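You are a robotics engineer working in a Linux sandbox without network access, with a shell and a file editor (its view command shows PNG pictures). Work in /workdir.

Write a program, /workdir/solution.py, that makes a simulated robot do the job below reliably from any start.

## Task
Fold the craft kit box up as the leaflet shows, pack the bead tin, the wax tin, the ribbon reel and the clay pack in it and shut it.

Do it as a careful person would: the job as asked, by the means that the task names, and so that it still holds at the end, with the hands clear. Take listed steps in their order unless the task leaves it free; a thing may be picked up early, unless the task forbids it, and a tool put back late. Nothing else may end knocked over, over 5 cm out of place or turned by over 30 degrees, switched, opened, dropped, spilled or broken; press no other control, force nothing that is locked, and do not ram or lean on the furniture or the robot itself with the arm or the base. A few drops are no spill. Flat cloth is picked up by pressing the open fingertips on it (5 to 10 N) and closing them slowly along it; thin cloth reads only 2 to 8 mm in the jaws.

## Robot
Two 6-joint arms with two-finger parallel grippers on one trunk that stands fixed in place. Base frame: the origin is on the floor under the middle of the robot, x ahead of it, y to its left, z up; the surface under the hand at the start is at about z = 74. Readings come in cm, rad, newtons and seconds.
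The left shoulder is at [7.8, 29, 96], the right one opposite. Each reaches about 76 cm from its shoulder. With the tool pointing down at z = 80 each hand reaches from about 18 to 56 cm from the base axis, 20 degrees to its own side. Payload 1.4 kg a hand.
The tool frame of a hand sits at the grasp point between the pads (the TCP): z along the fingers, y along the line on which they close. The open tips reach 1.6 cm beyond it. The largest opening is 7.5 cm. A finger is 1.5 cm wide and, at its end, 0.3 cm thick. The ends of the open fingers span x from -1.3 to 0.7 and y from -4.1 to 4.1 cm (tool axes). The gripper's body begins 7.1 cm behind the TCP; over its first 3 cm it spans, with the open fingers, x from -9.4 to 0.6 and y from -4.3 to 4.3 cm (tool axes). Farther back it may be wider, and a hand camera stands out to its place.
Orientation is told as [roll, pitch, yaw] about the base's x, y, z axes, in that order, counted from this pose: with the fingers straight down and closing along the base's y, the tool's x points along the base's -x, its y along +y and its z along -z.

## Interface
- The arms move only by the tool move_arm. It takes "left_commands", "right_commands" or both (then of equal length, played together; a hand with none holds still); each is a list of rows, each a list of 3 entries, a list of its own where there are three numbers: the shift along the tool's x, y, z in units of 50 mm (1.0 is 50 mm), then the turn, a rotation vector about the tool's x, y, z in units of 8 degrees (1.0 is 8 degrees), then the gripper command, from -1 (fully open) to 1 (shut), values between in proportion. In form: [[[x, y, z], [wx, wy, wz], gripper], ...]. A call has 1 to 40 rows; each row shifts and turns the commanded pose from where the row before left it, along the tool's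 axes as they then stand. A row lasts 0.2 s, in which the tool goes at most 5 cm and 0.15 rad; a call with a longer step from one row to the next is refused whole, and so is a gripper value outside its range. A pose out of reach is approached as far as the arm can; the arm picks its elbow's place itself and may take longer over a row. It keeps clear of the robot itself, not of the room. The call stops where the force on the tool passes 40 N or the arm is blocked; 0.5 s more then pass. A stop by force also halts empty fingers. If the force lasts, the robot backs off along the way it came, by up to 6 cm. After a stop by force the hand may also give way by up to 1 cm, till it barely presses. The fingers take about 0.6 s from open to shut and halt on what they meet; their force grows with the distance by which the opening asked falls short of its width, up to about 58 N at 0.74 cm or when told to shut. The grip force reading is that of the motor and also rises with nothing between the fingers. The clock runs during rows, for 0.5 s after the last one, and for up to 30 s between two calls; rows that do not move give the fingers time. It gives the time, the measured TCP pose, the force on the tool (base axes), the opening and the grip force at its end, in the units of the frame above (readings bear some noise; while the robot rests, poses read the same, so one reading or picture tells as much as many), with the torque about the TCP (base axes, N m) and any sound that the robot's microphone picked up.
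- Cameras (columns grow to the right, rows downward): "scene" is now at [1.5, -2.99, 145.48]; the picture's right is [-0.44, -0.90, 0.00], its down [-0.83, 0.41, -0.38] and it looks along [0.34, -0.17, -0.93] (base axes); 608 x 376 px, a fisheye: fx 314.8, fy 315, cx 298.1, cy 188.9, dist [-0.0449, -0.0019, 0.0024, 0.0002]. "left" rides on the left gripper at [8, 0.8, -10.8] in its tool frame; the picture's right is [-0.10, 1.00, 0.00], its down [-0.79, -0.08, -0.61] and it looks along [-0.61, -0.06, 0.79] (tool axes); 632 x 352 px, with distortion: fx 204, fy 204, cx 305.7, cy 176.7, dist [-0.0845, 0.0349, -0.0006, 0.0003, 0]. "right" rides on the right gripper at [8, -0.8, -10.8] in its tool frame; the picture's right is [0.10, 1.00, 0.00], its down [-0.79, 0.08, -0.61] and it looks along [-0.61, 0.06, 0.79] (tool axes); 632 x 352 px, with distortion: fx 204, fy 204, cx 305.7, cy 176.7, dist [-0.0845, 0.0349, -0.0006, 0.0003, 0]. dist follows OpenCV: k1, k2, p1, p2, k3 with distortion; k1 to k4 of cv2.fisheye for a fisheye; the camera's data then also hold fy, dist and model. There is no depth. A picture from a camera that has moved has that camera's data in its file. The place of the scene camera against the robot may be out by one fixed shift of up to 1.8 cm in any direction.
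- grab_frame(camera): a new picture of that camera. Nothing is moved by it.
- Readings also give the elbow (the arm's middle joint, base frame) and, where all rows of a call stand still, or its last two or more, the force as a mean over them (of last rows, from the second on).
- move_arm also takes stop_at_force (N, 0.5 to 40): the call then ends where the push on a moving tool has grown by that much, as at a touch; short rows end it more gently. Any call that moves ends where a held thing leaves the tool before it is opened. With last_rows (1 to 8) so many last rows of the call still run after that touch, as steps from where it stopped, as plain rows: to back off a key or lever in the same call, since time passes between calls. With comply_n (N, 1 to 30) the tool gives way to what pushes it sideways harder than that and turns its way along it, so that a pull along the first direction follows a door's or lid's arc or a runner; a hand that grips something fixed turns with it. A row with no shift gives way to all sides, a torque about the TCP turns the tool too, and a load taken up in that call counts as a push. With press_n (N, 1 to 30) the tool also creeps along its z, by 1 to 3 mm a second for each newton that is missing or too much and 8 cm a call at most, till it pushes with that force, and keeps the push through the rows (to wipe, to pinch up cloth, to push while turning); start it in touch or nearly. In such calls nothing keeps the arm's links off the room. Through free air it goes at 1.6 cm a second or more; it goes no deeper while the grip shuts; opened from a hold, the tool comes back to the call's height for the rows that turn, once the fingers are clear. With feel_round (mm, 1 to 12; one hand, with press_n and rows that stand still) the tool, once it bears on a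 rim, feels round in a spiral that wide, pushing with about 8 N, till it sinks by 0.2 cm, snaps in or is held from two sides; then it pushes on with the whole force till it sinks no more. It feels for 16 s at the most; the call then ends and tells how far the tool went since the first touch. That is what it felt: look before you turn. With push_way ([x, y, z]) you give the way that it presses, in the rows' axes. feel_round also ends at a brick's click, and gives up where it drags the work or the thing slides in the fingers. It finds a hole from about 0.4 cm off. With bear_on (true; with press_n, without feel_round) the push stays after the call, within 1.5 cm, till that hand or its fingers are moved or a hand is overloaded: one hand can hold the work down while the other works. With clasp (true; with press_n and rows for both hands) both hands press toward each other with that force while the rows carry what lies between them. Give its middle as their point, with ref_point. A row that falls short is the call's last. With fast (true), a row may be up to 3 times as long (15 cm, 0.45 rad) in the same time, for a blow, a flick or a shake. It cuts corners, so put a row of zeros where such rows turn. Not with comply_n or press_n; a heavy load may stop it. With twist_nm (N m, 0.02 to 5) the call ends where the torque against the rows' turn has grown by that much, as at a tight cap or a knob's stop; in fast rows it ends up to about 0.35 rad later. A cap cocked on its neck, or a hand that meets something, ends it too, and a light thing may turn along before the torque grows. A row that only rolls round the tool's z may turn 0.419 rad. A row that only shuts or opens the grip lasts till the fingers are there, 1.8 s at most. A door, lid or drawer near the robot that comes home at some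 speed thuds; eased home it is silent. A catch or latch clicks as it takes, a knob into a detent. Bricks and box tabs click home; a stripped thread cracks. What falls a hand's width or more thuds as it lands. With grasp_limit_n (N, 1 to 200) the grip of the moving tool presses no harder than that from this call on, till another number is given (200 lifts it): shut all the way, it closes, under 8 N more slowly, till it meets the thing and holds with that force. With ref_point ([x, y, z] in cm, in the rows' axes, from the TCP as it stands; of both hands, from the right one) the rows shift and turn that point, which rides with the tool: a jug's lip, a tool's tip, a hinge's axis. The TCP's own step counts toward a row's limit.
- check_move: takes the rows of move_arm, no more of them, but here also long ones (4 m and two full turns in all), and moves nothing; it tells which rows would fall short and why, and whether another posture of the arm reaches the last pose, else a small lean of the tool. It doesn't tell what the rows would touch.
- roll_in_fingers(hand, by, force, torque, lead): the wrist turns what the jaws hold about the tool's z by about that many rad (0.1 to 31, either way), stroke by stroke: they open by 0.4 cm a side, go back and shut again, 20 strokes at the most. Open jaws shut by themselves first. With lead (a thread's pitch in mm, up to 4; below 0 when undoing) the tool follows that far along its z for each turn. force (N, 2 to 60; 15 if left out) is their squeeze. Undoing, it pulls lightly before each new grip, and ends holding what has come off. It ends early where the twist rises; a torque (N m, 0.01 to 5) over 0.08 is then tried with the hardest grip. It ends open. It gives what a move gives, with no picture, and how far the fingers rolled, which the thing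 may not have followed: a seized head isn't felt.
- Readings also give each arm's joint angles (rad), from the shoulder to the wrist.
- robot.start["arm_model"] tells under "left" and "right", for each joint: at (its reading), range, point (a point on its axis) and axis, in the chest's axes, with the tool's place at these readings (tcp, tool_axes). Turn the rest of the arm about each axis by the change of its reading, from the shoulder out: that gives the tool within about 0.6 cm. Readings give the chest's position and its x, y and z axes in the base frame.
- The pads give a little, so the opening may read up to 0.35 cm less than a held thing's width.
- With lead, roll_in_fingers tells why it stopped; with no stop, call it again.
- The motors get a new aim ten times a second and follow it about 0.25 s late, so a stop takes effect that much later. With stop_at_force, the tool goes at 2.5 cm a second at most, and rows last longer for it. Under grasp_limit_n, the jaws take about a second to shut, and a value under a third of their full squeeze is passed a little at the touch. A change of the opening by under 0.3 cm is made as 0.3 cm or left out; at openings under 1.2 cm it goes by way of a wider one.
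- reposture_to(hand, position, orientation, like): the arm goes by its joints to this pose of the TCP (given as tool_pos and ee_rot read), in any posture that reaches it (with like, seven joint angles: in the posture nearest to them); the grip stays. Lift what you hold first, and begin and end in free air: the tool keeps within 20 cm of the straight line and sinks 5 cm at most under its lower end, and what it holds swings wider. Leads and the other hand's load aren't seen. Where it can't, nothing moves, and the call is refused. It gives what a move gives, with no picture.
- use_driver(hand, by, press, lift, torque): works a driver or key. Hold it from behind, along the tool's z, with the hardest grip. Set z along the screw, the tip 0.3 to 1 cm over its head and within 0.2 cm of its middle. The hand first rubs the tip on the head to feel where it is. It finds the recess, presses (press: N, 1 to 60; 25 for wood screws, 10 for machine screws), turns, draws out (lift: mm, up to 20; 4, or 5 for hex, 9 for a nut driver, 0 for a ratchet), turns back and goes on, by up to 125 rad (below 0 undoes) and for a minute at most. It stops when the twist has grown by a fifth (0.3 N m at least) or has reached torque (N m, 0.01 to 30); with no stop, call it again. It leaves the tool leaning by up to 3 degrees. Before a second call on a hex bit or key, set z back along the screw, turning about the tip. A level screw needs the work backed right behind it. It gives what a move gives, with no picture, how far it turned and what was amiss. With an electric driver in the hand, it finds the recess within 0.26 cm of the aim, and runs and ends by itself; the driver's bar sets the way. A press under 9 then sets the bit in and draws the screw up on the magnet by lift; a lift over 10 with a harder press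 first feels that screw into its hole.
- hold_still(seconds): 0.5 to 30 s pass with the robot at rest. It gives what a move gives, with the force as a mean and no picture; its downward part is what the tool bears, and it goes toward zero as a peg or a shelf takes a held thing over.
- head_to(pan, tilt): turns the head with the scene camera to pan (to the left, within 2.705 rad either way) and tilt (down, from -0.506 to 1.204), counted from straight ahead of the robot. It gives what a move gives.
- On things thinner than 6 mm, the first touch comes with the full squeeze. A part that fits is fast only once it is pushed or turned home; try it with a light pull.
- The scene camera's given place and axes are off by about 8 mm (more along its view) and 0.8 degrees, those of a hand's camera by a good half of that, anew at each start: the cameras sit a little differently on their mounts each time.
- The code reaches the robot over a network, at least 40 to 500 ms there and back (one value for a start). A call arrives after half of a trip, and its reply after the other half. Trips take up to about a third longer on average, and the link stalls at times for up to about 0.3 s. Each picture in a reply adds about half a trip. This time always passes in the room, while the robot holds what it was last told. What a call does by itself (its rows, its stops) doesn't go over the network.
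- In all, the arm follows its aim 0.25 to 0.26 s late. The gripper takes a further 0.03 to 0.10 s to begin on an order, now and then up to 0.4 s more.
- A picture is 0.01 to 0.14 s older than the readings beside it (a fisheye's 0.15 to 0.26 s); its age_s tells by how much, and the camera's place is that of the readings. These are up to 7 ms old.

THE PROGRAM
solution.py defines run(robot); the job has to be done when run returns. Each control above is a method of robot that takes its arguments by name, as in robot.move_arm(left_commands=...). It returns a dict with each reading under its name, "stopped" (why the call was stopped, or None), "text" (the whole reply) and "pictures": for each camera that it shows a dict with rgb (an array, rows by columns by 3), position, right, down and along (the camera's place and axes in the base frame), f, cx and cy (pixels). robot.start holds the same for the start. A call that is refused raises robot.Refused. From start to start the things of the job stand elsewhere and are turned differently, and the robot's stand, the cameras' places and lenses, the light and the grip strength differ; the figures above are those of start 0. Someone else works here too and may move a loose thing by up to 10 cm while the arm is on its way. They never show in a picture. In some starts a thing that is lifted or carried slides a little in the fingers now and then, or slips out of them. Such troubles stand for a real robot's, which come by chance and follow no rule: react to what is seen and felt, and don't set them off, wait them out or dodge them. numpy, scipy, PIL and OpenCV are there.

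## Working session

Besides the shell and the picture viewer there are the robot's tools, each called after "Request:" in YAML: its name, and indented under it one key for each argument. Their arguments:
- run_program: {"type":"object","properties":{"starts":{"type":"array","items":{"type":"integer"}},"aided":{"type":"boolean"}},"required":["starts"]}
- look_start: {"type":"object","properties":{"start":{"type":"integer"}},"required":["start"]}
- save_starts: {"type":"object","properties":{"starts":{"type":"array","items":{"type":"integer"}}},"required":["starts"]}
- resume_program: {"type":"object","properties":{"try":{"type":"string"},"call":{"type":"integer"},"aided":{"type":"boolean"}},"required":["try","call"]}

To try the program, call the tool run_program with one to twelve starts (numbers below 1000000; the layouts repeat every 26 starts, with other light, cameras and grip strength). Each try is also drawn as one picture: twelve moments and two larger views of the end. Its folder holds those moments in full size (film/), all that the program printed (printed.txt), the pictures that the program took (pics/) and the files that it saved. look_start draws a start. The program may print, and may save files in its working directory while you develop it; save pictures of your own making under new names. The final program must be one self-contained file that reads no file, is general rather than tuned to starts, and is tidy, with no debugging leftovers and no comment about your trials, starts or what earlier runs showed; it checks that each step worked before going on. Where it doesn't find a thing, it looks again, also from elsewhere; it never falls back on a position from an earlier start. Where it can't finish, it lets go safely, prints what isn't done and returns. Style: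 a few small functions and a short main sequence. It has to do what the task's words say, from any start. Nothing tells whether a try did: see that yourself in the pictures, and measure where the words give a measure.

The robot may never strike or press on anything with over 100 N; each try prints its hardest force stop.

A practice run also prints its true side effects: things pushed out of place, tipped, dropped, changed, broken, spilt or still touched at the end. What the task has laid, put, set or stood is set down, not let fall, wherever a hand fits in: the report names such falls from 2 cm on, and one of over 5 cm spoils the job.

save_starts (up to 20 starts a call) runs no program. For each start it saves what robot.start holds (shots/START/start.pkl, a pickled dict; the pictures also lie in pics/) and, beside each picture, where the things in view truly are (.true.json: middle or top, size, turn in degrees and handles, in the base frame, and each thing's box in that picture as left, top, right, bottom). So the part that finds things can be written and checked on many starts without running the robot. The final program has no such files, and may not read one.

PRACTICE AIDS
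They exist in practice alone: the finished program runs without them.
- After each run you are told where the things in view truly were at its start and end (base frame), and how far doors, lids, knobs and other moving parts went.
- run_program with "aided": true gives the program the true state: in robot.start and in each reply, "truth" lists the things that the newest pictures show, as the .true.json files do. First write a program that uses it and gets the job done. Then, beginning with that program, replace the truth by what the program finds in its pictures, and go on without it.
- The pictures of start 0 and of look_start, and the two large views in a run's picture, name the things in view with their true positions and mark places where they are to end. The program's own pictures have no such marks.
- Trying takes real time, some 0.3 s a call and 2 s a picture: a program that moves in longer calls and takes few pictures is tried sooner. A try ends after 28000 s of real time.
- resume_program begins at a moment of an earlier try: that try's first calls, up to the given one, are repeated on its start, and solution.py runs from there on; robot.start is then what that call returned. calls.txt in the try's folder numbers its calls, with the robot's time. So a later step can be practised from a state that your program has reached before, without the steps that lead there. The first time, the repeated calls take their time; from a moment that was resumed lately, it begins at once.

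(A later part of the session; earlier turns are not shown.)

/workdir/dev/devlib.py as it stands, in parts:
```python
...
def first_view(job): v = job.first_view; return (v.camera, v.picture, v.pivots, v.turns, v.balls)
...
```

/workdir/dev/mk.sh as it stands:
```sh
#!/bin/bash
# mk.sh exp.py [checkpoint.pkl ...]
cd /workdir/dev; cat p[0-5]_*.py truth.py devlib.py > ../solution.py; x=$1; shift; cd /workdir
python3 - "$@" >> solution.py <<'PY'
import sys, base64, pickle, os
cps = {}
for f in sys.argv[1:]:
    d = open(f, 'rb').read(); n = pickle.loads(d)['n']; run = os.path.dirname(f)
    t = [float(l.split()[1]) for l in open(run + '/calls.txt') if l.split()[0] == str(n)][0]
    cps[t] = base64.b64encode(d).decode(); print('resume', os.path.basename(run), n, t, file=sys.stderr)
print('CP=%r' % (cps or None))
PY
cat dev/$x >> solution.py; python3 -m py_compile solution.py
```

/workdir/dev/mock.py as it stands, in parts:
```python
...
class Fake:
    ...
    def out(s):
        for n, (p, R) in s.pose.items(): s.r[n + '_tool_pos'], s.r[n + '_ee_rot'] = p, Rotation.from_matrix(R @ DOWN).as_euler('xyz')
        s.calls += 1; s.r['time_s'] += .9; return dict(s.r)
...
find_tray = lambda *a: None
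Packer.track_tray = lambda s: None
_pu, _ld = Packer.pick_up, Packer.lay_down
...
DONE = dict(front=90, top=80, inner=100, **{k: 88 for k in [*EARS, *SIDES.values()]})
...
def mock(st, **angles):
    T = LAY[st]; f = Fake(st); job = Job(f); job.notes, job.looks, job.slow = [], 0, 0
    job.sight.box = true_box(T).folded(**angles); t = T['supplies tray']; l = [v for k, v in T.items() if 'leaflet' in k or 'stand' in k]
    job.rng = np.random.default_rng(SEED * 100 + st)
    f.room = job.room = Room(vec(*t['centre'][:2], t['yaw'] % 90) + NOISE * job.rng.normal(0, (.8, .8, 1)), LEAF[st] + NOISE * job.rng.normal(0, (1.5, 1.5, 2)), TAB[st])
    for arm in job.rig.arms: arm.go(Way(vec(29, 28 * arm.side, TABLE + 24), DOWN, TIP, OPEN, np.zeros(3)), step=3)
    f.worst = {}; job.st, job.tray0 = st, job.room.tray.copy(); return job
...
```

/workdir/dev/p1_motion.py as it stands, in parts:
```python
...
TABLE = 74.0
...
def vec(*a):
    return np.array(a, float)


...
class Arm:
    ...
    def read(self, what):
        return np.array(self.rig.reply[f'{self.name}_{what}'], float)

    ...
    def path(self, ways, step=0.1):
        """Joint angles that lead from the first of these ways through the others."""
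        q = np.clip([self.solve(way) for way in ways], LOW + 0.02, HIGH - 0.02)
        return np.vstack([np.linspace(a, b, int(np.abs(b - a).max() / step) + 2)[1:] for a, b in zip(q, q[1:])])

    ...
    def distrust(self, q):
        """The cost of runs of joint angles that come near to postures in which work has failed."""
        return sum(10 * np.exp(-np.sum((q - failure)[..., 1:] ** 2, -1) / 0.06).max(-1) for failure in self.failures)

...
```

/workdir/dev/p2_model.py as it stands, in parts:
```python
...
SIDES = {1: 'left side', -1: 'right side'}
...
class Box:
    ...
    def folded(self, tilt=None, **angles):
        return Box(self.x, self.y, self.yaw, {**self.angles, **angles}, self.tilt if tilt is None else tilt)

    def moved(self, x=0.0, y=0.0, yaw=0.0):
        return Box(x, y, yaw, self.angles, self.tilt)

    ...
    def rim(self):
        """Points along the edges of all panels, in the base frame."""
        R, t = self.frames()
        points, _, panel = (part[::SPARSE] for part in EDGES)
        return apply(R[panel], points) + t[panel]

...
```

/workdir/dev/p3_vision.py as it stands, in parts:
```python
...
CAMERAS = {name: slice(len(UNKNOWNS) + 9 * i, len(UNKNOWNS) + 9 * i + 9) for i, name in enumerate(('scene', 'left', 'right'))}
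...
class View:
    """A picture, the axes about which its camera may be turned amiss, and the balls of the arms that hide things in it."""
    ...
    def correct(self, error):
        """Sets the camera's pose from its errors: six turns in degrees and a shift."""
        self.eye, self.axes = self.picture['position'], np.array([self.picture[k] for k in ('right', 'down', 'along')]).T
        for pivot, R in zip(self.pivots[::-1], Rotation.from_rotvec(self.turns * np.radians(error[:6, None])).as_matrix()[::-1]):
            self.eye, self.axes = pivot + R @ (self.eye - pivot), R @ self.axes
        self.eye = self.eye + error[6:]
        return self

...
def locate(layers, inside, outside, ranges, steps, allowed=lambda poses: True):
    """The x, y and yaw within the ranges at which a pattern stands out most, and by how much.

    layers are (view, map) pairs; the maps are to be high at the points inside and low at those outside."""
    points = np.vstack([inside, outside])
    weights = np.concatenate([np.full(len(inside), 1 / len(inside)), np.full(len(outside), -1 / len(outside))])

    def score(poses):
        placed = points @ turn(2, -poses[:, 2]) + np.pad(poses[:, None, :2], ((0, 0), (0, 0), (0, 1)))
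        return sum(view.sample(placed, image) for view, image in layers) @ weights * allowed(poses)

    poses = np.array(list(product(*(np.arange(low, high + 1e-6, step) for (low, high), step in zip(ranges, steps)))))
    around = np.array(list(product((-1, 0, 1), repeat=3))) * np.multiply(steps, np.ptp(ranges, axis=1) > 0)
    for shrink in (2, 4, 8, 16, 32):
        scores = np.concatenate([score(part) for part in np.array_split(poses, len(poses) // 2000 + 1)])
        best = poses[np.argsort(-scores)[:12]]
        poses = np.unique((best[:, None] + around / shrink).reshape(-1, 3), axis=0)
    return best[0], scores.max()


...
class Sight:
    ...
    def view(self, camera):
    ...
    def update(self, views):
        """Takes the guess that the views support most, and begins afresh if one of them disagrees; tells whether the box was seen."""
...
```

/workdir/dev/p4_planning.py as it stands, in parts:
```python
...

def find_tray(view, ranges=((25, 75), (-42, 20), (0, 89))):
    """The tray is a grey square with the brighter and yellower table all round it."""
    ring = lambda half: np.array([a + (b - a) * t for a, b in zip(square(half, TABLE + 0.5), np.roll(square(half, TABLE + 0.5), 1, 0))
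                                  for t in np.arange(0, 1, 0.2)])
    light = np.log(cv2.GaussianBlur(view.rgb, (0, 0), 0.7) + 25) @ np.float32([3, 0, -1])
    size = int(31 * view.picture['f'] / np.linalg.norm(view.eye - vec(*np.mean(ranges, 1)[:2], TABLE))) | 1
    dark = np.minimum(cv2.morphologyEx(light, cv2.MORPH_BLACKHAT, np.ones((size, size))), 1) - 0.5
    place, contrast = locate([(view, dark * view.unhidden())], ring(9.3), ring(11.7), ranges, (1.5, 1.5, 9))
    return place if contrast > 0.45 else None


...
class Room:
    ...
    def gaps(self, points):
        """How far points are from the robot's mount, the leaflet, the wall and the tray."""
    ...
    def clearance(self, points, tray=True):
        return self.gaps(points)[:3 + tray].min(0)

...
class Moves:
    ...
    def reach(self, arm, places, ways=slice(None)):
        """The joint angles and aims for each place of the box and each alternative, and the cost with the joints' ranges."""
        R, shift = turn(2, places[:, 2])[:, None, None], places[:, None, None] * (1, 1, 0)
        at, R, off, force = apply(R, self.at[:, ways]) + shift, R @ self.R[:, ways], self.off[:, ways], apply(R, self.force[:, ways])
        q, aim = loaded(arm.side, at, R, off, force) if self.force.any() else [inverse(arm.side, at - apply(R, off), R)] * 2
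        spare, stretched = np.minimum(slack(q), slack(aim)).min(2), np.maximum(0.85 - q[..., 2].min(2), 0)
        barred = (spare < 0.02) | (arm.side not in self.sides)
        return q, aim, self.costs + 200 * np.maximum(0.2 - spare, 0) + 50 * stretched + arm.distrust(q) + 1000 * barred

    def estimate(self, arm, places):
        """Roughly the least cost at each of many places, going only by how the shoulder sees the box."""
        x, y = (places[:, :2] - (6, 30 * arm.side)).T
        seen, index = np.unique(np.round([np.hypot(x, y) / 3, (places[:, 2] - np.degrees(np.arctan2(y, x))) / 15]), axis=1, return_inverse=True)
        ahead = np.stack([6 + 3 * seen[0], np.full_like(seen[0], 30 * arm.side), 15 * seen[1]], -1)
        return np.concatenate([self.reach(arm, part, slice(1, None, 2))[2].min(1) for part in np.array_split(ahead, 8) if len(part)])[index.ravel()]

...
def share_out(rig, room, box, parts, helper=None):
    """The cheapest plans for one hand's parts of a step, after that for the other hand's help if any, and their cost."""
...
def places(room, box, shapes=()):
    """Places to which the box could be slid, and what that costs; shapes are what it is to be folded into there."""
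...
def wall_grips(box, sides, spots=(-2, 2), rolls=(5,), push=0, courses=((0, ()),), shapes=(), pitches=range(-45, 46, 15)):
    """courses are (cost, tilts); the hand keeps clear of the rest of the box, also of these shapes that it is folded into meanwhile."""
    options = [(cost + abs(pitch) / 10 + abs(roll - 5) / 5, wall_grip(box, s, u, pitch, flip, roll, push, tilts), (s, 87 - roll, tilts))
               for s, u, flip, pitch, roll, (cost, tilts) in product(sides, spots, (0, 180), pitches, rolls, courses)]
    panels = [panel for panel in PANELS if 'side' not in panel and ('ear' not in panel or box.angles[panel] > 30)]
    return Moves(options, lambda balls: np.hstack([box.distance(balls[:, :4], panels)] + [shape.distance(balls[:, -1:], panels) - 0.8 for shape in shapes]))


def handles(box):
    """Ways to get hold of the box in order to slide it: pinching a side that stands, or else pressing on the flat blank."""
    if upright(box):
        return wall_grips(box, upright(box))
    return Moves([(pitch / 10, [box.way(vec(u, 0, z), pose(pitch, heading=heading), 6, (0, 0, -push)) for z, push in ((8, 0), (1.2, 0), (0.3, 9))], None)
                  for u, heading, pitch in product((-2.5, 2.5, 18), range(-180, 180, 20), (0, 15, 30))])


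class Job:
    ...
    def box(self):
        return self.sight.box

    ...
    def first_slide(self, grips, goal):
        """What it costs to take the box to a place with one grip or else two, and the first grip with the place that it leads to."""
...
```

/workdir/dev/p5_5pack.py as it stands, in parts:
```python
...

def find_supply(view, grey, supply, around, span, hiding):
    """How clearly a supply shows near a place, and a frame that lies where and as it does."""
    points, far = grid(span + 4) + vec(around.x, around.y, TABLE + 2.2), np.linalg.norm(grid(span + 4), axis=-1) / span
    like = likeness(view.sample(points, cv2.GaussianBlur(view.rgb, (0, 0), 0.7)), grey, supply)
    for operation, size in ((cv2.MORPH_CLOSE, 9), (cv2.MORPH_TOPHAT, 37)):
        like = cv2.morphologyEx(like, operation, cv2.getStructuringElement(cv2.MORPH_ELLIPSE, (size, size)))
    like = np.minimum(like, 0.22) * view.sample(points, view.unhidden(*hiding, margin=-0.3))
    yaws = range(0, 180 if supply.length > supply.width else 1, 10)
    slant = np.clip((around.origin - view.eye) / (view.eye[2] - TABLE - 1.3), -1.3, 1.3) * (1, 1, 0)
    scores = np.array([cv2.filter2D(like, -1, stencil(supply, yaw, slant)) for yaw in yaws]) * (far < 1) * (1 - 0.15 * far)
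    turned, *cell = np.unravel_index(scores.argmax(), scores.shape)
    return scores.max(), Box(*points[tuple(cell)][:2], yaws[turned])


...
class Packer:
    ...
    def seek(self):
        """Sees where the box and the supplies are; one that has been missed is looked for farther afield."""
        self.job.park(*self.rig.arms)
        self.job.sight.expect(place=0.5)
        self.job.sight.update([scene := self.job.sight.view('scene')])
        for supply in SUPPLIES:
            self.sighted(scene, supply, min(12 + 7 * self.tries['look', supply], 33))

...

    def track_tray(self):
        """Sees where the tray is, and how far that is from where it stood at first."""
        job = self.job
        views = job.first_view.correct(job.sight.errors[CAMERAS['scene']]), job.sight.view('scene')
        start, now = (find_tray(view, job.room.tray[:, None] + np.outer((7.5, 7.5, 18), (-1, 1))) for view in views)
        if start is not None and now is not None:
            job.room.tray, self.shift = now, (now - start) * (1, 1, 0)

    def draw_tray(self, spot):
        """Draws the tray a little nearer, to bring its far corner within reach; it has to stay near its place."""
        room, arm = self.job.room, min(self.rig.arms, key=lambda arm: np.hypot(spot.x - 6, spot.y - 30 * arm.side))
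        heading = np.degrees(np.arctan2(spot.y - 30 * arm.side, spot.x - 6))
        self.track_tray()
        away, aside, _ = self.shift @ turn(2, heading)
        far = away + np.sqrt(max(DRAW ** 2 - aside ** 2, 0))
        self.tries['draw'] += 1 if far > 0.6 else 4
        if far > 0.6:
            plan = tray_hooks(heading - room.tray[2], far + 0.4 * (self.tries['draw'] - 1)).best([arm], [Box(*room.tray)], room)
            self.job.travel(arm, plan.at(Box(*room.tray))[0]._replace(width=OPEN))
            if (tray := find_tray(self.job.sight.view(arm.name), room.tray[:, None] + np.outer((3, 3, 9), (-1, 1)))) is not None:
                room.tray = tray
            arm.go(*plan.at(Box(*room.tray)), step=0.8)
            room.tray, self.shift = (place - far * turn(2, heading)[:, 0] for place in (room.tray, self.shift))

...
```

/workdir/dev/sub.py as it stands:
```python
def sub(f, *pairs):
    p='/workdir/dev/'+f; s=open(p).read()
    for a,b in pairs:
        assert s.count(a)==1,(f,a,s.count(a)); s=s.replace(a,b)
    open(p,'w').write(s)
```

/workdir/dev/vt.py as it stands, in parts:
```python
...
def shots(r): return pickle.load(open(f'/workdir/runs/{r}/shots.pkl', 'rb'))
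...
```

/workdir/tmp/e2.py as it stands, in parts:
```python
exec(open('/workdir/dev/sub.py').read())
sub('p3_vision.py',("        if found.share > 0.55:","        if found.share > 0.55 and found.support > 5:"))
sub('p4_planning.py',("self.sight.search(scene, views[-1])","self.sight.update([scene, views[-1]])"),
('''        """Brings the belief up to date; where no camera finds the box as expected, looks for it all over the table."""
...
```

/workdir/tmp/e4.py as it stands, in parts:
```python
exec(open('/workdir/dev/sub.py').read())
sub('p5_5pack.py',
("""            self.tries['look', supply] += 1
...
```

```bash
cd /workdir && python3 - <<'EOF'
exec(open('/workdir/dev/sub.py').read())
sub('p5_5pack.py',
('''        self.job.sight.update([scene := self.job.sight.view('scene')])
''', '''        self.job.sight.update([scene := self.job.sight.view('scene')])
        self.track_tray(scene)
'''),
('''    def track_tray(self):
        """Sees where the tray is, and how far that is from where it stood at first."""
        job = self.job
        views = job.first_view.correct(job.sight.errors[CAMERAS['scene']]), job.sight.view('scene')
        start, now = (find_tray(view, job.room.tray[:, None] + np.outer((7.5, 7.5, 18), (-1, 1))) for view in views)
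        if start is not None and now is not None:
            job.room.tray, self.shift = now, (now - start) * (1, 1, 0)
''', '''    def track_tray(self, scene):
        """Sees where the tray is, and how far that is from where it stood at first."""
        job, first = self.job, self.job.first_view.correct(self.job.sight.errors[CAMERAS['scene']])
        start, now = (find_tray(view, around(place, 9, 36)) for view, place in ((first, job.room.tray - self.shift), (scene, job.room.tray)))
        if start is not None and now is not None:
            job.room.tray, self.shift = now, (now - start) * (1, 1, 0)
'''),
('''        self.track_tray()
        away''', '''        away'''),
("room.tray[:, None] + np.outer((3, 3, 9), (-1, 1)))", "around(room.tray, 3, 9))"),
('def find_supply(view, grey, supply, around, span, hiding):', 'def find_supply(view, grey, supply, near, span, hiding):'),
('vec(around.x, around.y, TABLE + 2.2)', 'vec(near.x, near.y, TABLE + 2.2)'),
('(around.origin - view.eye)', '(near.origin - view.eye)'))
sub('p4_planning.py',
('''def find_tray(view''', '''def around(place, span, turns):
    return place[:, None] + np.outer((span, span, turns), (-1, 1))


def find_tray(view'''))
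sub('p3_vision.py', ('    around = np.array(list(product((-1, 0, 1)', '    nearby = np.array(list(product((-1, 0, 1)'), ('best[:, None] + around / shrink', 'best[:, None] + nearby / shrink'))
sub('mock.py', ('Packer.track_tray = lambda s: None', 'Packer.track_tray = lambda s, scene: None'))
EOF
cat > tmp/t5.py <<'EOF'
exec(open('/workdir/dev/vt.py').read())
import os
for d in sorted(glob.glob('/workdir/runs/06[69]_start*')):
    r = os.path.basename(d); S = shots(r); cp = pickle.load(open(d + '/cp_down.pkl', 'rb')) if os.path.exists(d + '/cp_down.pkl') else None
    if not cp: continue
    first = View(*cp['first']); tray = cp['room']['tray']; shift = np.zeros(3); out = []
    for s in S:
        if 'seek' in s and s['view'][0] == 'scene':
            e = s['errors'][CAMERAS['scene']]; v = View(*s['view']).correct(e); t0 = time.time()
            a, b = find_tray(first.correct(e), around(tray - shift, 9, 36)), find_tray(v, around(tray, 9, 36))
            if a is None or b is None: out.append('None%d%d' % (a is None, b is None)); continue
            tray, shift = b, (b - a) * (1, 1, 0); t = s['T']['supplies tray']
            out.append('%.1f,%.1f,%d(%.1f)' % (b[0] - t['centre'][0], b[1] - t['centre'][1], (b[2] - t['yaw'] + 45) % 90 - 45, np.linalg.norm(shift)))
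    print(r, *out[:7], '%.2fs' % (time.time() - t0))
EOF
python3 tmp/t5.py
```

```text
066_start30 -0.1,-0.7,-1(0.1) -0.1,-0.5,-1(0.3) 0.2,-0.2,0(0.5) -0.2,-0.7,0(0.2) 0.2,-0.4,-2(0.3) 0.02s
066_start33 0.6,-0.7,0(0.3) 0.5,-0.5,2(0.2) 0.8,-0.5,2(0.3) 1.0,-0.2,0(0.5) 0.9,-0.2,0(0.4) 0.02s
066_start37 0.9,-0.3,2(0.1) 0.6,-0.2,2(0.2) 0.7,-0.4,2(0.2) 0.9,-0.2,2(0.1) 0.9,-0.7,0(0.5) 0.02s
066_start41 -0.1,0.8,3(0.2) -0.1,0.8,3(0.1) 0.0,1.0,1(0.1) 0.0,1.0,2(0.1) -0.0,0.7,2(4.3) -0.1,0.6,2(4.4) 0.02s
066_start42 -0.1,-0.5,1(0.1) -0.1,-0.3,1(0.1) -0.1,-0.4,1(0.0) -0.1,-0.5,1(0.1) -0.1,-0.5,1(0.1) 0.03s
066_start43 -0.7,-0.1,2(0.5) -0.7,0.3,0(0.1) -0.7,0.4,1(0.1) -0.6,0.4,1(0.2) -0.6,0.4,1(0.1) 0.02s
066_start44 -1.0,-0.3,2(0.0) -1.0,-0.4,1(0.1) -0.9,-0.5,1(0.3) -1.1,-0.4,0(0.1) -0.6,-0.3,0(0.5) 0.03s
066_start46 0.1,-0.2,-2(0.1) 0.0,-0.1,-1(0.1) 0.0,-0.6,0(0.5) -0.1,-0.3,0(0.2) 0.2,-0.2,0(1.3) 0.2,-0.1,0(2.0) 0.1,-0.2,0(4.2) 0.02s
066_start49 -1.2,-0.1,0(0.2) -1.1,-0.2,0(0.2) -1.0,-0.2,0(0.1) -1.1,-0.3,0(0.2) -1.1,-0.3,0(0.2) 0.03s
066_start50 1.3,-0.2,0(0.3) 1.5,0.2,0(0.4) 1.3,0.3,1(0.3) 1.1,-0.2,0(0.2) 1.3,0.3,0(0.4) 1.2,0.3,0(0.3) 0.02s
066_start51 -0.5,-0.2,-1(0.2) -0.0,-0.1,0(0.7) -0.0,-0.0,0(0.7) -0.4,-0.3,0(0.3) -0.1,-0.0,0(0.7) 0.02s
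069_start47 0.1,0.7,0(0.9) -0.5,0.0,0(1.7) -0.5,0.1,-1(1.6) -0.6,0.0,0(1.7) -0.0,0.6,0(1.0) 0.03s
069_start5000 -0.3,-1.2,0(0.0) -0.2,-1.2,0(0.1) -0.2,-1.1,0(0.1) -0.1,-1.2,0(0.2) -0.1,-1.2,0(0.2) -0.1,-1.2,0(0.2) 0.03s
069_start5006 -0.3,0.6,1(0.3) -0.4,0.6,0(0.2) -0.5,0.5,0(0.3) -0.5,0.3,0(0.4) -0.4,0.5,0(0.2) -0.3,0.4,1(3.4) -0.4,0.2,0(3.4) 0.02s
069_start5012 -0.4,-1.1,-2(0.3) -0.4,-0.8,-1(0.1) -0.4,-0.8,-1(0.1) -0.3,-0.9,-1(0.2) 0.1,-1.0,1(2.6) -0.4,-1.0,-3(4.0) -0.4,-0.9,-3(4.0) 0.02s
069_start5015 -1.6,0.1,0(0.1) -1.6,0.1,0(0.2) -1.6,0.1,0(0.2) -1.5,-0.2,1(0.2) -1.4,0.1,0(0.2) 0.03s
069_start5018 -0.8,-0.1,2(0.5) -0.6,-0.1,3(0.5) -0.5,-0.0,0(0.4) -0.4,-0.0,0(0.4) -0.5,-0.0,0(0.4) 0.02s
069_start5019 0.4,-0.2,-1(0.0) 0.4,-0.2,-1(0.1) 0.4,-0.2,-1(0.1) 0.3,-0.2,-1(0.1) 0.4,-0.2,-1(0.0) 0.2,0.0,-3(0.3) 0.02s
069_start5024 2.0,1.7,-13(7.7) -0.3,-0.3,-1(7.6) 0.02s
069_start5026 -0.2,-0.7,0(0.1) -0.2,-0.6,0(0.1) -0.0,-0.3,3(0.6) -0.3,-0.7,0(0.1) -0.1,-0.6,2(0.3) 0.02s
069_start5027 0.6,-1.0,0(0.5) 0.8,-0.7,-3(0.2) 0.9,-0.1,-1(0.3) 0.9,-0.1,-2(0.3) 0.6,-0.7,-2(0.4) 0.8,-0.6,-2(0.3) 0.02s
069_start5030 -0.2,-0.2,2(0.3) -0.2,-0.2,2(0.3) -0.2,-0.4,1(0.3) -0.3,-0.4,1(0.3) -0.4,-0.1,3(0.1) -0.4,-0.1,3(0.1) -0.4,-0.2,3(0.0) 0.02s
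069_start5039 -1.5,-0.3,-3(0.2) -1.5,-0.1,-1(0.2) -1.5,-0.3,-1(0.0) -1.5,-0.2,-1(0.1) -1.4,-0.2,0(0.1) 0.02s
```

```bash
cd /workdir
cat dev/mall.sh tmp/msum.py; SEED=1 dev/mall.sh "$(cat tmp/whole.txt)" >/dev/null; python3 tmp/msum.py
```

```text
#!/bin/bash
cd /workdir; python3 dev/mock.py "$1" $(seq 0 12) > tmp/m1.txt 2>&1 & python3 dev/mock.py "$1" $(seq 13 25) > tmp/m2.txt 2>&1; wait; cat tmp/m1.txt tmp/m2.txt
import re,sys
for l in open('/workdir/tmp/m1.txt').read().splitlines()+open('/workdir/tmp/m2.txt').read().splitlines():
    p=l.split('|')
    if len(p)<3: print(l[:200]); continue
    print(l.split()[0], 'slides',l.count('>'), [ (i,x) for i,s in enumerate(p[:-1]) for x in re.findall(r'[lr](\d+)',s) if int(x)>=40], re.findall('FAILED[^|]*',l), re.findall(r'c\d+ t\d+',p[-1]), re.findall(r'room\([^,]*, \S+',p[-1]))
0 slides 14 [] [] ['c299 t926'] []
1 slides 15 [] [] ['c297 t904'] []
2 slides 13 [(6, '40')] [] ['c303 t917'] []
3 slides 11 [] [] ['c290 t876'] []
4 slides 9 [(2, '40'), (3, '41')] [] ['c270 t831'] []
5 slides 11 [] [] ['c285 t862'] []
6 slides 14 [] [] ['c296 t911'] []
7 slides 12 [] [] ['c291 t896'] []
8 slides 6 [] [] ['c267 t802'] []
9 slides 11 [] [] ['c278 t849'] []
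10 slides 10 [] [] ['c283 t854'] []
11 slides 9 [] [] ['c268 t826'] []
12 slides 13 [(2, '45')] [] ['c295 t888'] []
13 slides 13 [(3, '57')] [] ['c286 t878'] []
14 slides 16 [] [] ['c303 t952'] ["room(-2.5, 'work',"]
15 slides 14 [(6, '53')] [] ['c303 t919'] []
16 slides 11 [] [] ['c288 t867'] []
17 slides 14 [] [] ['c291 t899'] []
18 slides 14 [(1, '61'), (3, '64'), (4, '41')] [] ['c301 t895'] ["room(-2.16, 'work',"]
19 slides 16 [] [] ['c311 t945'] []
20 slides 14 [(6, '56')] [] ['c303 t944'] ["room(-3.76, 'work',"]
21 slides 11 [] [] ['c280 t863'] []
22 slides 10 [] [] ['c282 t850'] []
23 slides 8 [(1, '73')] ['FAILED no place was found where the hands can reach the box '] ['c141 t427'] ["room(-2.73, 'work',"]
24 slides 9 [] [] ['c268 t837'] []
25 slides 12 [(3, '49')] [] ['c285 t886'] []
```

```bash
cd /workdir && grep "^23" tmp/m2.txt | cut -c1-900; for s in 2 3; do SEED=$s python3 dev/mock.py "$(cat tmp/whole.txt)" 23 | cut -c1-700 & done; wait; sed -n '80,100p' dev/mock.py
```

```text
23 (31,20,-13) >l0(34,15,-13) l2 l2 >r1(46,9,-23) l0 l0 | l0+r14+r4 l0+r19+r12 >l0(37,12,-25) r0+l12+l29 >r2(28,9,5) r9+l73+l4 | >r2(43,12,-35) r12+l39 l0 | >r0(49,9,-58) >r0(52,9,-66) >r0(52,6,-64) FAILED no place was found where the hands can reach the box | c141 t427 p88 cpu33/8 slack(0.0, 'work') room(-2.73, 'work', 29, array([44., 27., 94.]))
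23 (31,20,-13) >l0(34,15,-13) l1 l1 >l0(37,9,8) l14 l14 | l0+r27+r11 >l0(46,9,-32) >l0(46,9,-25) l0+r14+r4 >l2(46,12,5) r2+l23+l22 >r48(28,6,13) r27+l20+l4 | >l21(46,9,12) l2+r47 l0 | >l1(43,9,-38) r118 | >r2(31,21,-28) l6 l6 >r6(31,18,-29) l6 l6 >l17(43,13,-102) >l46(58,12,-163) l4 >l52(52,3,-213) l4 >l2(52,6,-182) l2 | | >r2(46,12,-192) r4 c:r2/20 hi10/35^9 NUDGE c:l3/10 >r2(46,12,-184) r2 b:r2/20 hi9/40^9 l0 w:l10/30 hi6/36^9 NUDGE w:l16/-25 l0 r:l3/20 hi7/26^9 | >l0(43,9,-226) r6+l1 | c328 t1000 p164 cpu58/8 slack(0.0, 'roll_front') apart(0.52, 'lay') room(-3.0, 'slide', 14, array([19., -6., 89.]))
23 (31,20,-13) >l0(34,15,-13) l0 l0 >l0(37,9,7) l8 l8 | >l0(31,12,-2) l0+r26+r9 >l0(34,6,19) r61+l41+l4 >l0(46,9,0) l0+r18+r22 r19+l16+l22 | >l0(46,9,7) >r10(43,12,-40) r14+l38 l0 | >r10(40,9,10) l95 | >l2(31,21,-27) l57 >r2(31,12,-7) l57 >r2(28,18,-6) l19 l19 l128 >r17(31,21,-36) >r17(31,18,-28) l8 >l5(31,21,-28) >r6(31,21,-17) l9 | | >r4(28,12,0) r2 c:r2/20 hi9/37^8 r2 b:r0/10 hi24/39^10 r5 w:r2/20 hi11/33^8 l2 r:l3/20 hi8/44^8 | >l18(34,18,-81) l17+r4 | c312 t968 p163 cpu68/11 slack(0.0, 'work') room(-2.22, 'work', 14, array([ 20., -13.,  82.]))
if __name__ == '__main__' and len(sys.argv) > 1:
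    for st in map(int, sys.argv[2:] or range(26)):
        job = mock(st); f = job.rig.robot; t = time.time(); b = job.box
        try: exec(sys.argv[1])
        except Failed as e: job.notes.append('FAILED %s' % e)
        print(st, '(%d,%d,%d)' % (b.x, b.y, b.yaw), *job.notes, '| c%d t%d p%d cpu%d/%d' % (f.calls, f.r['time_s'], job.looks, time.time() - t, job.slow), *['%s%s' % (k, v) for k, v in f.worst.items() if v[0] < {'slack': .02, 'apart': 1.5, 'room': -2}[k]], flush=True)
```

```bash
cd /workdir && cat > tmp/t6.py <<'EOF'
import sys; sys.argv = sys.argv[:1]
exec(open('/workdir/dev/mock.py').read())
import matplotlib; matplotlib.use('Agg'); import matplotlib.pyplot as plt
job = mock(23, **DONE); job.sight.box = job.box.moved(43, 12, -35); room = job.room
print(room.tray, room.leaflet)
courses = [(2 * (88 - top), (10, 20, 30, 45, 60, top - 8, top, 60, top - 48)) for top in (88, 80, 72)]
grips = wall_grips(job.box.moved(), SIDES, (-3, 0, 3), (0,), courses=courses, pitches=np.arange(-45, 61, 7.5))
grid, costs = places(room, job.box, [job.box.folded(0)]); print(len(grid), 'here', share_out(job.rig, room, job.box, [grips])[0], room.gaps(job.box.rim()).min(-1))
hopes = costs + np.min([grips.estimate(a, grid) for a in job.rig.arms], 0)
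for i in np.argsort(hopes)[:14]:
    g = job.box.moved(*grid[i]); print(grid[i], '%.0f %.0f' % (costs[i], hopes[i] - costs[i]), '%.0f' % share_out(job.rig, room, g, [grips])[0], '%.0f' % job.first_slide(handles(job.box.moved()), g)[0])
X, Y = np.meshgrid(np.arange(0, 80, .5), np.arange(-40, 70, .5)); P = np.dstack([X, Y, X * 0 + TABLE + .3])
plt.figure(figsize=(7, 9)); plt.contourf(X, Y, room.clearance(P), [-99, 0], colors='r', alpha=.3); plt.contourf(X, Y, room.clearance(P + 10 * Z), [-99, 0], colors='b', alpha=.2)
plt.contour(X, Y, (P[..., :2] @ room.table[:, :2].T + room.table[:, 2]).max(-1), [0])
for pl in ((43, 12, -35), (31.5, 24, -47), (31, 21, -28)): r = job.box.moved(*pl).rim(); plt.plot(r[:, 0], r[:, 1], '.')
plt.axis('equal'); plt.savefig('tmp/a.png', dpi=70)
EOF
SEED=1 python3 tmp/t6.py
```

```text
Traceback (most recent call last):
  File "/workdir/tmp/t6.py", line 3, in <module>
    import matplotlib; matplotlib.use('Agg'); import matplotlib.pyplot as plt
    ^^^^^^^^^^^^^^^^^
ModuleNotFoundError: No module named 'matplotlib'
```

```bash
cd /workdir && python3 - <<'EOF'
s = open('tmp/t6.py').read()
s = s.replace("import matplotlib; matplotlib.use('Agg'); import matplotlib.pyplot as plt\n", '')
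s = s[:s.index('X, Y = ')] + '''
X, Y = np.meshgrid(np.arange(80, 0, -1 / 7), np.arange(70, -40, -1 / 7), indexing='ij'); P = np.dstack([X, Y, X * 0 + TABLE + .3])
im = np.full(X.shape + (3,), 255, np.uint8)
im[(P[..., :2] @ room.table[:, :2].T + room.table[:, 2]).max(-1) > 0] = 200
im[room.clearance(P + 10 * Z) < 0] = (255, 200, 200); im[room.clearance(P) < 0] = (150, 150, 255)
for pl, c in zip(((43, 12, -35), (31.5, 24, -47), (31, 21, -28)), ((0, 0, 0), (0, 150, 0), (200, 0, 0))):
    for p in job.box.moved(*pl).rim(): cv2.circle(im, (int((70 - p[1]) * 7), int((80 - p[0]) * 7)), 2, c, -1)
cv2.imwrite('tmp/a.png', im)
'''
open('tmp/t6.py', 'w').write(s)
EOF
SEED=1 python3 tmp/t6.py
```

```text
[ 37.1 -16.   17.3] [51.2 50.  -8.8]
143 here 161.24969423343512 [12.1  4.1 26.9  2. ]
[ 40.  12. -35.] 7 25 81 0
[34.  6. 15.] 11 25 152 1
[31.  6. 15.] 11 25 140 0
[ 31.  18. -25.] 19 25 127 1
[37.  6. 15.] 11 34 132 0
[28. 12.  5.] 11 34 163 1
[ 46.  15. -55.] 8 38 1147 0
[ 49.  12. -55.] 8 38 1166 0
[ 31.  21. -25.] 10 38 121 1
[37.  9.  5.] 10 38 145 0
[28.  9.  5.] 11 37 152 1
[ 52.   9. -65.] 9 38 1103 0
[31.  9.  5.] 10 38 163 0
[28. 12. -5.] 10 38 170 1
```

View /workdir/tmp/a.png

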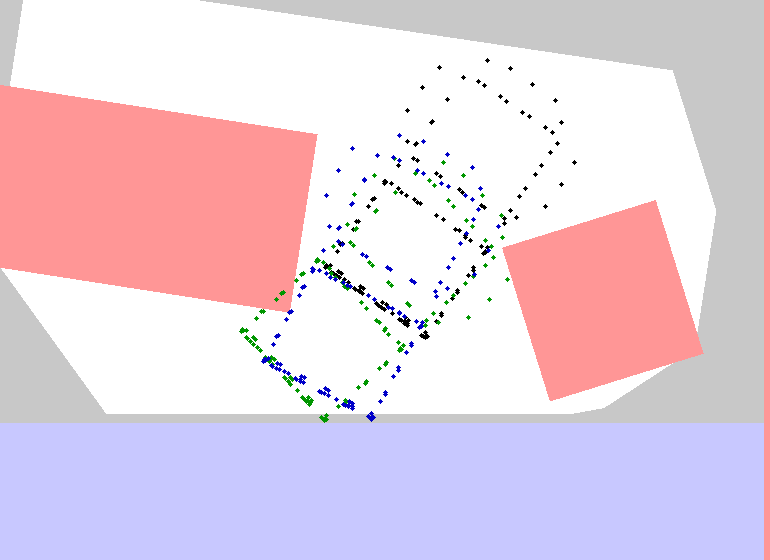

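```bash
cd /workdir && python3 - <<'EOF'
exec(open('/workdir/dev/sub.py').read())
sub('p4_planning.py',
('''        barred = (spare < 0.02) | (arm.side not in self.sides)
        return q, aim, self.costs + 200 * np.maximum(0.2 - spare, 0) + 50 * stretched + arm.distrust(q) + 1000 * barred
''', '''        cramped = np.interp(spare, (-0.035, -0.03, 0.02, 0.2), (1000, 130, 36, 0))
        return q, aim, self.costs + cramped + 50 * stretched + arm.distrust(q) + 1000 * (arm.side not in self.sides)
'''))
sub('p5_4back.py',
('''    courses = [(2 * (88 - top), (10, 20, 30, 45, 60, top - 8, top, 60, top - 48)) for top in (88, 80, 72)]
''', '''    courses = [(cost, (10, 20, 30, 45, top - 18, top - 8, top, top - 24, top - 48)) for cost, top in ((0, 88), (16, 80), (32, 72), (70, 64))]
'''))
EOF
for s in 1 2 3 4; do SEED=$s python3 dev/mock.py "$(cat tmp/whole.txt)" 23 > tmp/m1.txt & SEED=$s python3 dev/mock.py "$(cat tmp/whole.txt)" 12 > tmp/m2.txt; wait; python3 tmp/msum.py; cut -c1-620 tmp/m1.txt; done
```

```text
23 slides 16 [(1, '73'), (3, '94'), (4, '52'), (4, '63')] [] ['c308 t944'] ["room(-3.91, 'work',"]
12 slides 13 [(2, '45')] [] ['c295 t888'] []
23 (31,20,-13) >l0(34,15,-13) l2 l2 >r1(46,9,-23) l0 l0 | l0+r14+r4 l0+r19+r12 >l0(37,12,-25) r0+l12+l29 >r2(28,9,5) r9+l73+l4 | >r2(43,12,-35) r12+l39 l0 | >r0(49,9,-58) >r0(52,9,-66) >r0(52,6,-64) r94 | >r2(31,21,-24) l6 l6 >r6(31,21,-33) l2 l2 >l21(43,14,-102) >l34(58,12,-161) l4 >l52(58,12,-193) l6 >l63(58,6,-184) l0 | | >l16(46,12,-194) r9 c:r2/20 hi11/36^9 l0 b:l5/10 hi10/41^8 l0 w:l10/30 hi2/34^6 l9 r:l3/20 hi8/27^9 | >l0(40,9,-234) r4+l0 | c308 t944 p160 cpu55/8 slack(0.0, 'work') apart(0.87, 'lay') room(-3.91, 'work', 27, array([57., 28., 91.]))
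23 slides 17 [(1, '48'), (2, '47'), (3, '99'), (4, '46'), (4, '52')] [] ['c328 t1000'] ["room(-3.0, 'slide',"]
12 slides 12 [] [] ['c288 t879'] []
23 (31,20,-13) >l0(34,15,-13) l1 l1 >l0(37,9,8) l14 l14 | l0+r27+r11 >l0(46,9,-32) >l0(46,9,-25) l0+r14+r4 >l2(46,12,5) r2+l23+l22 >r48(28,6,13) r27+l20+l4 | >l21(46,9,12) l2+r47 l0 | >l1(43,9,-38) r99 | >r2(31,21,-28) l6 l6 >r6(31,18,-29) l6 l6 >l17(43,13,-102) >l46(58,12,-163) l4 >l52(52,3,-213) l4 >l2(52,6,-182) l2 | | >r2(46,12,-192) r4 c:r2/20 hi10/35^9 NUDGE c:l3/10 >r2(46,12,-184) r2 b:r2/20 hi9/40^9 l0 w:l10/30 hi6/36^9 NUDGE w:l16/-25 l0 r:l3/20 hi7/26^9 | >l0(43,9,-226) r6+l1 | c328 t1000 p164 cpu57/8 slack(0.0, 'roll_front') apart(0.52, 'lay') room(-3.0, 'slide', 14, array([19., -6., 89.]))
23 slides 17 [(1, '61'), (1, '41'), (3, '88'), (4, '57'), (4, '57'), (4, '128')] [] ['c312 t967'] ["room(-2.22, 'work',"]
12 slides 14 [(1, '45')] [] ['c314 t958'] []
23 (31,20,-13) >l0(34,15,-13) l0 l0 >l0(37,9,7) l8 l8 | >l0(31,12,-2) l0+r26+r9 >l0(34,6,19) r61+l41+l4 >l0(46,9,0) l0+r18+r22 r19+l16+l22 | >l0(46,9,7) >r10(43,12,-40) r14+l38 l0 | >r10(40,9,10) l88 | >l2(31,21,-27) l57 >r2(31,12,-7) l57 >r2(28,18,-6) l19 l19 l128 >r17(31,21,-36) >r17(31,18,-28) l8 >l5(31,21,-28) >r6(31,21,-17) l9 | | >r4(28,12,0) r2 c:r2/20 hi9/37^8 r2 b:r0/10 hi24/39^10 r5 w:r2/20 hi11/33^8 l2 r:l3/20 hi8/44^8 | >l18(34,18,-81) l17+r4 | c312 t967 p163 cpu65/11 slack(0.0, 'work') room(-2.22, 'work', 14, array([ 20., -13.,  82.]))
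23 slides 21 [(1, '41'), (3, '107'), (4, '121')] [] ['c339 t1049'] []
12 slides 15 [(1, '79'), (2, '47'), (4, '44')] [] ['c302 t943'] ["room(-2.11, 'slide',"]
23 (31,20,-13) >l0(31,15,-13) l4 l4 >r0(40,9,-14) l2 l2 | >l2(46,12,-5) r2+l20+l16 >l2(46,9,-27) l2+r15+r6 >l0(43,12,-19) l0+r26+r20 >r0(28,6,11) r41+l19+l4 | >l13(46,9,9) >l0(49,9,8) l5+r4 l0 | >r2(43,12,-38) >r0(40,9,9) l107 | >l22(31,21,-22) l7 >r2(31,21,-32) >r2(31,21,-23) l6 >r6(31,21,-32) l28 l28 >r10(28,18,-3) l121 >r17(31,18,-32) l6 >l14(31,21,-40) >r6(31,21,-30) l4 | | >l14(34,12,-11) l4 c:l7/38 hi14/38^9 r0 b:r0/10 hi14/30^10 r3 w:r0/10 hi10/51^8 NUDGE w:l16/-12 l1 r:l3/20 hi21/36^11 | >l0(31,18,-81) >l1(31,18,-90) l4+r4 | c339 t1049 p176 cpu65/10 slack(0.0, 'slide')
```

```bash
cd /workdir && bash dev/mk.sh x3.py && mkdir -p dev/bak070 && cp dev/p[1-6]_*.py dev/bak070/
```

```text
(no output)
```

Request:
run_program:
  starts: [53,55,58,66,67,72,73,64,75,59,61,70]
  aided: true

```text
start 53: the program ran to its end; ended at 1289 s after 559 calls; force stops 1, the hardest at 40 N; side effects: none; picture: runs/070_start53/film.png
truly, at the start (base frame, cm): craft kit box middle [33.3, 11.1, 74.1], turned -47.0 degrees; bead tin middle [58.0, -7.2, 75.3], turned 36.0 degrees; craft kit box inside top [33.4, 11.2, 74.3], turned -47.0 degrees; wax tin middle [65.7, -1.6, 75.3], turned 36.0 degrees; ribbon reel middle [52.3, 0.5, 75.3], turned 36.0 degrees; clay pack middle [60.0, 6.2, 75.3], turned 36.0 degrees; craft kit box right front ear middle [33.3, -4.0, 74.1], turned to -0.0 degrees (shut 90.0, open 0.0); craft kit box left side middle [25.7, 19.2, 74.1], turned to 0.0 degrees (shut 90.0, open 0.0); craft kit box left back ear middle [33.1, 26.0, 74.1], turned to 0.0 degrees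 (shut 90.0, open 0.0); craft kit box inner wall middle [21.9, 0.5, 74.1], turned to -0.0 degrees (shut 90.0, open 0.0); craft kit box wall top middle [23.9, 2.4, 74.1], turned to -0.0 degrees (shut 90.0, open 0.0); craft kit box left front ear middle [18.2, 12.2, 74.1], turned to -0.0 degrees (shut 90.0, open 0.0); craft kit box back wall middle [40.6, 18.0, 74.1], turned to -0.0 degrees (shut 90.0, open 0.0); craft kit box front wall middle [25.9, 4.2, 74.1], turned to -0.0 degrees (shut 90.0, open 0.0); craft kit box right side middle [40.8, 3.0, 74.1], turned to 0.0 degrees (shut 90.0, open 0.0); craft kit box left lid wing middle [41.0, 32.0, 74.1], turned to 0.0 degrees (shut 90.0, open 0.0)
truly, at the end (base frame, cm): craft kit box middle [33.8, 6.8, 74.1], turned -8.0 degrees; craft kit box inside top [33.8, 6.9, 74.3], turned -8.0 degrees; craft kit box left back ear middle [28.8, 14.8, 76.6], turned to 89.4 degrees (shut 90.0, open 0.0); craft kit box back wall middle [34.8, 14.4, 76.6], turned to 87.5 degrees (shut 90.0, open 0.0); craft kit box lid middle [33.9, 7.5, 78.7], turned to 94.1 degrees (shut 90.0, open 0.0); craft kit box left lid wing middle [25.8, 8.3, 76.9], turned to 94.1 degrees (shut 90.0, open 0.0); craft kit box left side middle [25.2, 7.9, 76.6], turned to 89.7 degrees (shut 90.0, open 0.0); craft kit box right side middle [42.4, 5.6, 76.6], turned to 89.7 degrees (shut 90.0, open 0.0); craft kit box wall top middle [32.8, -0.5, 79.0], turned to 82.1 degrees (shut 90.0, open 0.0); craft kit box lid flap middle [32.9, 0.3, 76.6], turned to 85.6 degrees (shut 90.0, open 0.0); craft kit box inner wall middle [32.8, -0.2, 76.7], turned to 97.0 degrees (shut 90.0, open 0.0); craft kit box front wall middle [32.7, -0.9, 76.6], turned to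 89.5 degrees (shut 90.0, open 0.0); box folding leaflet middle [19.6, 59.0, 87.3], turned -47.0 degrees
truly, parts that move: craft kit box right front ear turns from 90 (shut) to 0 (open) degrees: -0 at the start, -15.9 to 161.7 on the way, 89.9 at the end; craft kit box left side turns from 90 (shut) to 0 (open) degrees: 0 at the start, 0 to 142.9 on the way, 89.7 at the end; craft kit box left back ear turns from 90 (shut) to 0 (open) degrees: 0 at the start, -17 to 168 on the way, 89.4 at the end; craft kit box inner wall turns from 90 (shut) to 0 (open) degrees: -0 at the start, -0 to 106.2 on the way, 97 at the end; craft kit box wall top turns from 90 (shut) to 0 (open) degrees: -0 at the start, -0 to 89.5 on the way, 82.1 at the end; craft kit box left front ear turns from 90 (shut) to 0 (open) degrees: -0 at the start, -17 to 167.8 on the way, 89.6 at the end; craft kit box back wall turns from 90 (shut) to 0 (open) degrees: -0 at the start, -0.2 to 90.5 on the way, 87.5 at the end; craft kit box front wall turns from 90 (shut) to 0 (open) degrees: -0 at the start, -0 to 90.7 on the way, 89.5 at the end

start 55: the program ran to its end; ended at 1352 s after 545 calls; force stops 0; side effects: none; picture: runs/070_start55/film.png
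truly, at the start (base frame, cm): craft kit box middle [29.7, 14.2, 74.1], turned -42.0 degrees; bead tin middle [65.9, -14.6, 75.3], turned 92.0 degrees; craft kit box inside top [29.8, 14.3, 74.3], turned -42.0 degrees; wax tin middle [65.6, -5.1, 75.3], turned 92.0 degrees; ribbon reel middle [56.3, -15.0, 75.3], turned 92.0 degrees; clay pack middle [56.0, -5.4, 75.3], turned 92.0 degrees; craft kit box right side middle [38.0, 6.9, 74.1], turned to 0.0 degrees (shut 90.0, open 0.0); craft kit box front wall middle [23.0, 6.7, 74.1], turned to -0.0 degrees (shut 90.0, open 0.0); craft kit box right front ear middle [31.1, -0.8, 74.1], turned to -0.0 degrees (shut 90.0, open 0.0); craft kit box wall top middle [21.2, 4.6, 74.1], turned to -0.0 degrees (shut 90.0, open 0.0); craft kit box back wall middle [36.4, 21.8, 74.1], turned to -0.0 degrees (shut 90.0, open 0.0); craft kit box right back ear middle [44.6, 14.4, 74.1], turned to 0.0 degrees (shut 90.0, open 0.0); craft kit box inner wall middle [19.4, 2.6, 74.1], turned to -0.0 degrees (shut 90.0, open 0.0); craft kit box left side middle [21.4, 21.6, 74.1], turned to 0.0 degrees (shut 90.0, open 0.0); craft kit box left front ear middle [14.6, 13.9, 74.1], turned to -0.0 degrees (shut 90.0, open 0.0); craft kit box left back ear middle [28.1, 29.0, 74.1], turned to 0.0 degrees (shut 90.0, open 0.0)
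truly, at the end (base frame, cm): craft kit box middle [38.6, 8.4, 74.1], turned -1.0 degrees; craft kit box inside top [38.6, 8.6, 74.3], turned -1.0 degrees; craft kit box left back ear middle [32.7, 15.8, 76.6], turned to 89.8 degrees (shut 90.0, open 0.0); craft kit box back wall middle [38.7, 16.2, 76.6], turned to 87.5 degrees (shut 90.0, open 0.0); craft kit box left lid wing middle [30.4, 9.0, 76.9], turned to 88.6 degrees (shut 90.0, open 0.0); craft kit box lid middle [38.6, 9.1, 78.8], turned to 93.8 degrees (shut 90.0, open 0.0); craft kit box left side middle [29.9, 8.5, 76.6], turned to 89.7 degrees (shut 90.0, open 0.0); craft kit box wall top middle [38.5, 1.1, 79.0], turned to 86.1 degrees (shut 90.0, open 0.0); craft kit box right side middle [47.3, 8.3, 76.6], turned to 89.7 degrees (shut 90.0, open 0.0); craft kit box lid flap middle [38.5, 1.9, 76.7], turned to 85.6 degrees (shut 90.0, open 0.0); craft kit box inner wall middle [38.5, 1.4, 76.6], turned to 93.2 degrees (shut 90.0, open 0.0); craft kit box front wall middle [38.5, 0.7, 76.6], turned to 89.4 degrees (shut 90.0, open 0.0); box folding leaflet middle [17.7, 59.6, 87.3], turned -42.0 degrees
truly, parts that move: craft kit box right side turns from 90 (shut) to 0 (open) degrees: 0 at the start, 0 to 145.3 on the way, 89.7 at the end; craft kit box front wall turns from 90 (shut) to 0 (open) degrees: -0 at the start, -0 to 90.9 on the way, 89.4 at the end; craft kit box right front ear turns from 90 (shut) to 0 (open) degrees: -0 at the start, -19 to 167.6 on the way, 89.6 at the end; craft kit box wall top turns from 90 (shut) to 0 (open) degrees: -0 at the start, -0 to 97.2 on the way, 86.1 at the end; craft kit box back wall turns from 90 (shut) to 0 (open) degrees: -0 at the start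, -0.2 to 90.5 on the way, 87.5 at the end; craft kit box right back ear turns from 90 (shut) to 0 (open) degrees: 0 at the start, -19 to 163.9 on the way, 89.5 at the end; craft kit box inner wall turns from 90 (shut) to 0 (open) degrees: -0 at the start, -0 to 112.6 on the way, 93.2 at the end; craft kit box left side turns from 90 (shut) to 0 (open) degrees: 0 at the start, 0 to 141.7 on the way, 89.7 at the end

start 58: the program ran to its end; ended at 1407 s after 608 calls; force stops 1, the hardest at 40 N; side effects: none; picture: runs/070_start58/film.png
truly, at the start (base frame, cm): craft kit box middle [33.9, 18.7, 74.1], turned -37.0 degrees; bead tin middle [55.2, 1.4, 75.3], turned -63.0 degrees; craft kit box inside top [34.0, 18.8, 74.3], turned -37.0 degrees; wax tin middle [59.6, -7.1, 75.3], turned -63.0 degrees; ribbon reel middle [63.7, 5.8, 75.3], turned -63.0 degrees; clay pack middle [68.1, -2.7, 75.3], turned -63.0 degrees; craft kit box right side middle [42.7, 11.9, 74.1], turned to 0.0 degrees (shut 90.0, open 0.0); craft kit box front wall middle [27.8, 10.6, 74.1], turned to -0.0 degrees (shut 90.0, open 0.0); craft kit box back wall middle [40.0, 26.7, 74.1], turned to -0.0 degrees (shut 90.0, open 0.0); craft kit box wall top middle [26.1, 8.5, 74.1], turned to -0.0 degrees (shut 90.0, open 0.0); craft kit box left side middle [25.1, 25.4, 74.1], turned to 0.0 degrees (shut 90.0, open 0.0); craft kit box right front ear middle [36.5, 3.8, 74.1], turned to -0.0 degrees (shut 90.0, open 0.0); craft kit box right back ear middle [48.8, 19.9, 74.1], turned to 0.0 degrees (shut 90.0, open 0.0); craft kit box inner wall middle [24.5, 6.3, 74.1], turned to -0.0 degrees (shut 90.0, open 0.0); craft kit box left front ear middle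 [18.9, 17.2, 74.1], turned to -0.0 degrees (shut 90.0, open 0.0); craft kit box left back ear middle [31.2, 33.3, 74.1], turned to 0.0 degrees (shut 90.0, open 0.0)
truly, at the end (base frame, cm): craft kit box middle [40.4, 16.3, 74.1], turned 2.0 degrees; craft kit box inside top [40.4, 16.4, 74.3], turned 2.0 degrees; craft kit box left back ear middle [34.2, 23.4, 76.6], turned to 89.4 degrees (shut 90.0, open 0.0); craft kit box left lid wing middle [32.3, 16.4, 76.9], turned to 91.9 degrees (shut 90.0, open 0.0); craft kit box left side middle [31.8, 15.9, 76.6], turned to 89.8 degrees (shut 90.0, open 0.0); craft kit box back wall middle [40.1, 24.0, 76.6], turned to 87.5 degrees (shut 90.0, open 0.0); craft kit box lid middle [40.4, 17.0, 78.8], turned to 93.9 degrees (shut 90.0, open 0.0); craft kit box wall top middle [40.7, 8.9, 79.0], turned to 83.2 degrees (shut 90.0, open 0.0); craft kit box lid flap middle [40.7, 9.8, 76.6], turned to 85.8 degrees (shut 90.0, open 0.0); craft kit box inner wall middle [40.7, 9.3, 76.7], turned to 95.9 degrees (shut 90.0, open 0.0); craft kit box front wall middle [40.7, 8.6, 76.6], turned to 89.4 degrees (shut 90.0, open 0.0); craft kit box right side middle [49.1, 16.6, 76.6], turned to 89.7 degrees (shut 90.0, open 0.0); box folding leaflet middle [13.7, 65.1, 87.3], turned -50.0 degrees
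truly, parts that move: craft kit box right side turns from 90 (shut) to 0 (open) degrees: 0 at the start, 0 to 147 on the way, 89.7 at the end; craft kit box front wall turns from 90 (shut) to 0 (open) degrees: -0 at the start, -0 to 90.7 on the way, 89.4 at the end; craft kit box back wall turns from 90 (shut) to 0 (open) degrees: -0 at the start, -0.8 to 90.5 on the way, 87.5 at the end; craft kit box wall top turns from 90 (shut) to 0 (open) degrees: -0 at the start, -0 to 88.4 on the way, 83.2 at the end; craft kit box left side turns from 90 (shut) to 0 (open) degrees: 0 at the start, 0 to 146.3 on the way, 89.8 at the end; craft kit box right front ear turns from 90 (shut) to 0 (open) degrees: -0 at the start, -22.9 to 157.9 on the way, 89.9 at the end; craft kit box right back ear turns from 90 (shut) to 0 (open) degrees: 0 at the start, -23.2 to 157.4 on the way, 89.7 at the end; craft kit box inner wall turns from 90 (shut) to 0 (open) degrees: -0 at the start, -0 to 105.9 on the way, 95.9 at the end

start 66: the program ran to its end; ended at 1256 s after 602 calls; force stops 0; side effects: kit tray was pushed out of place; picture: runs/070_start66/film.png
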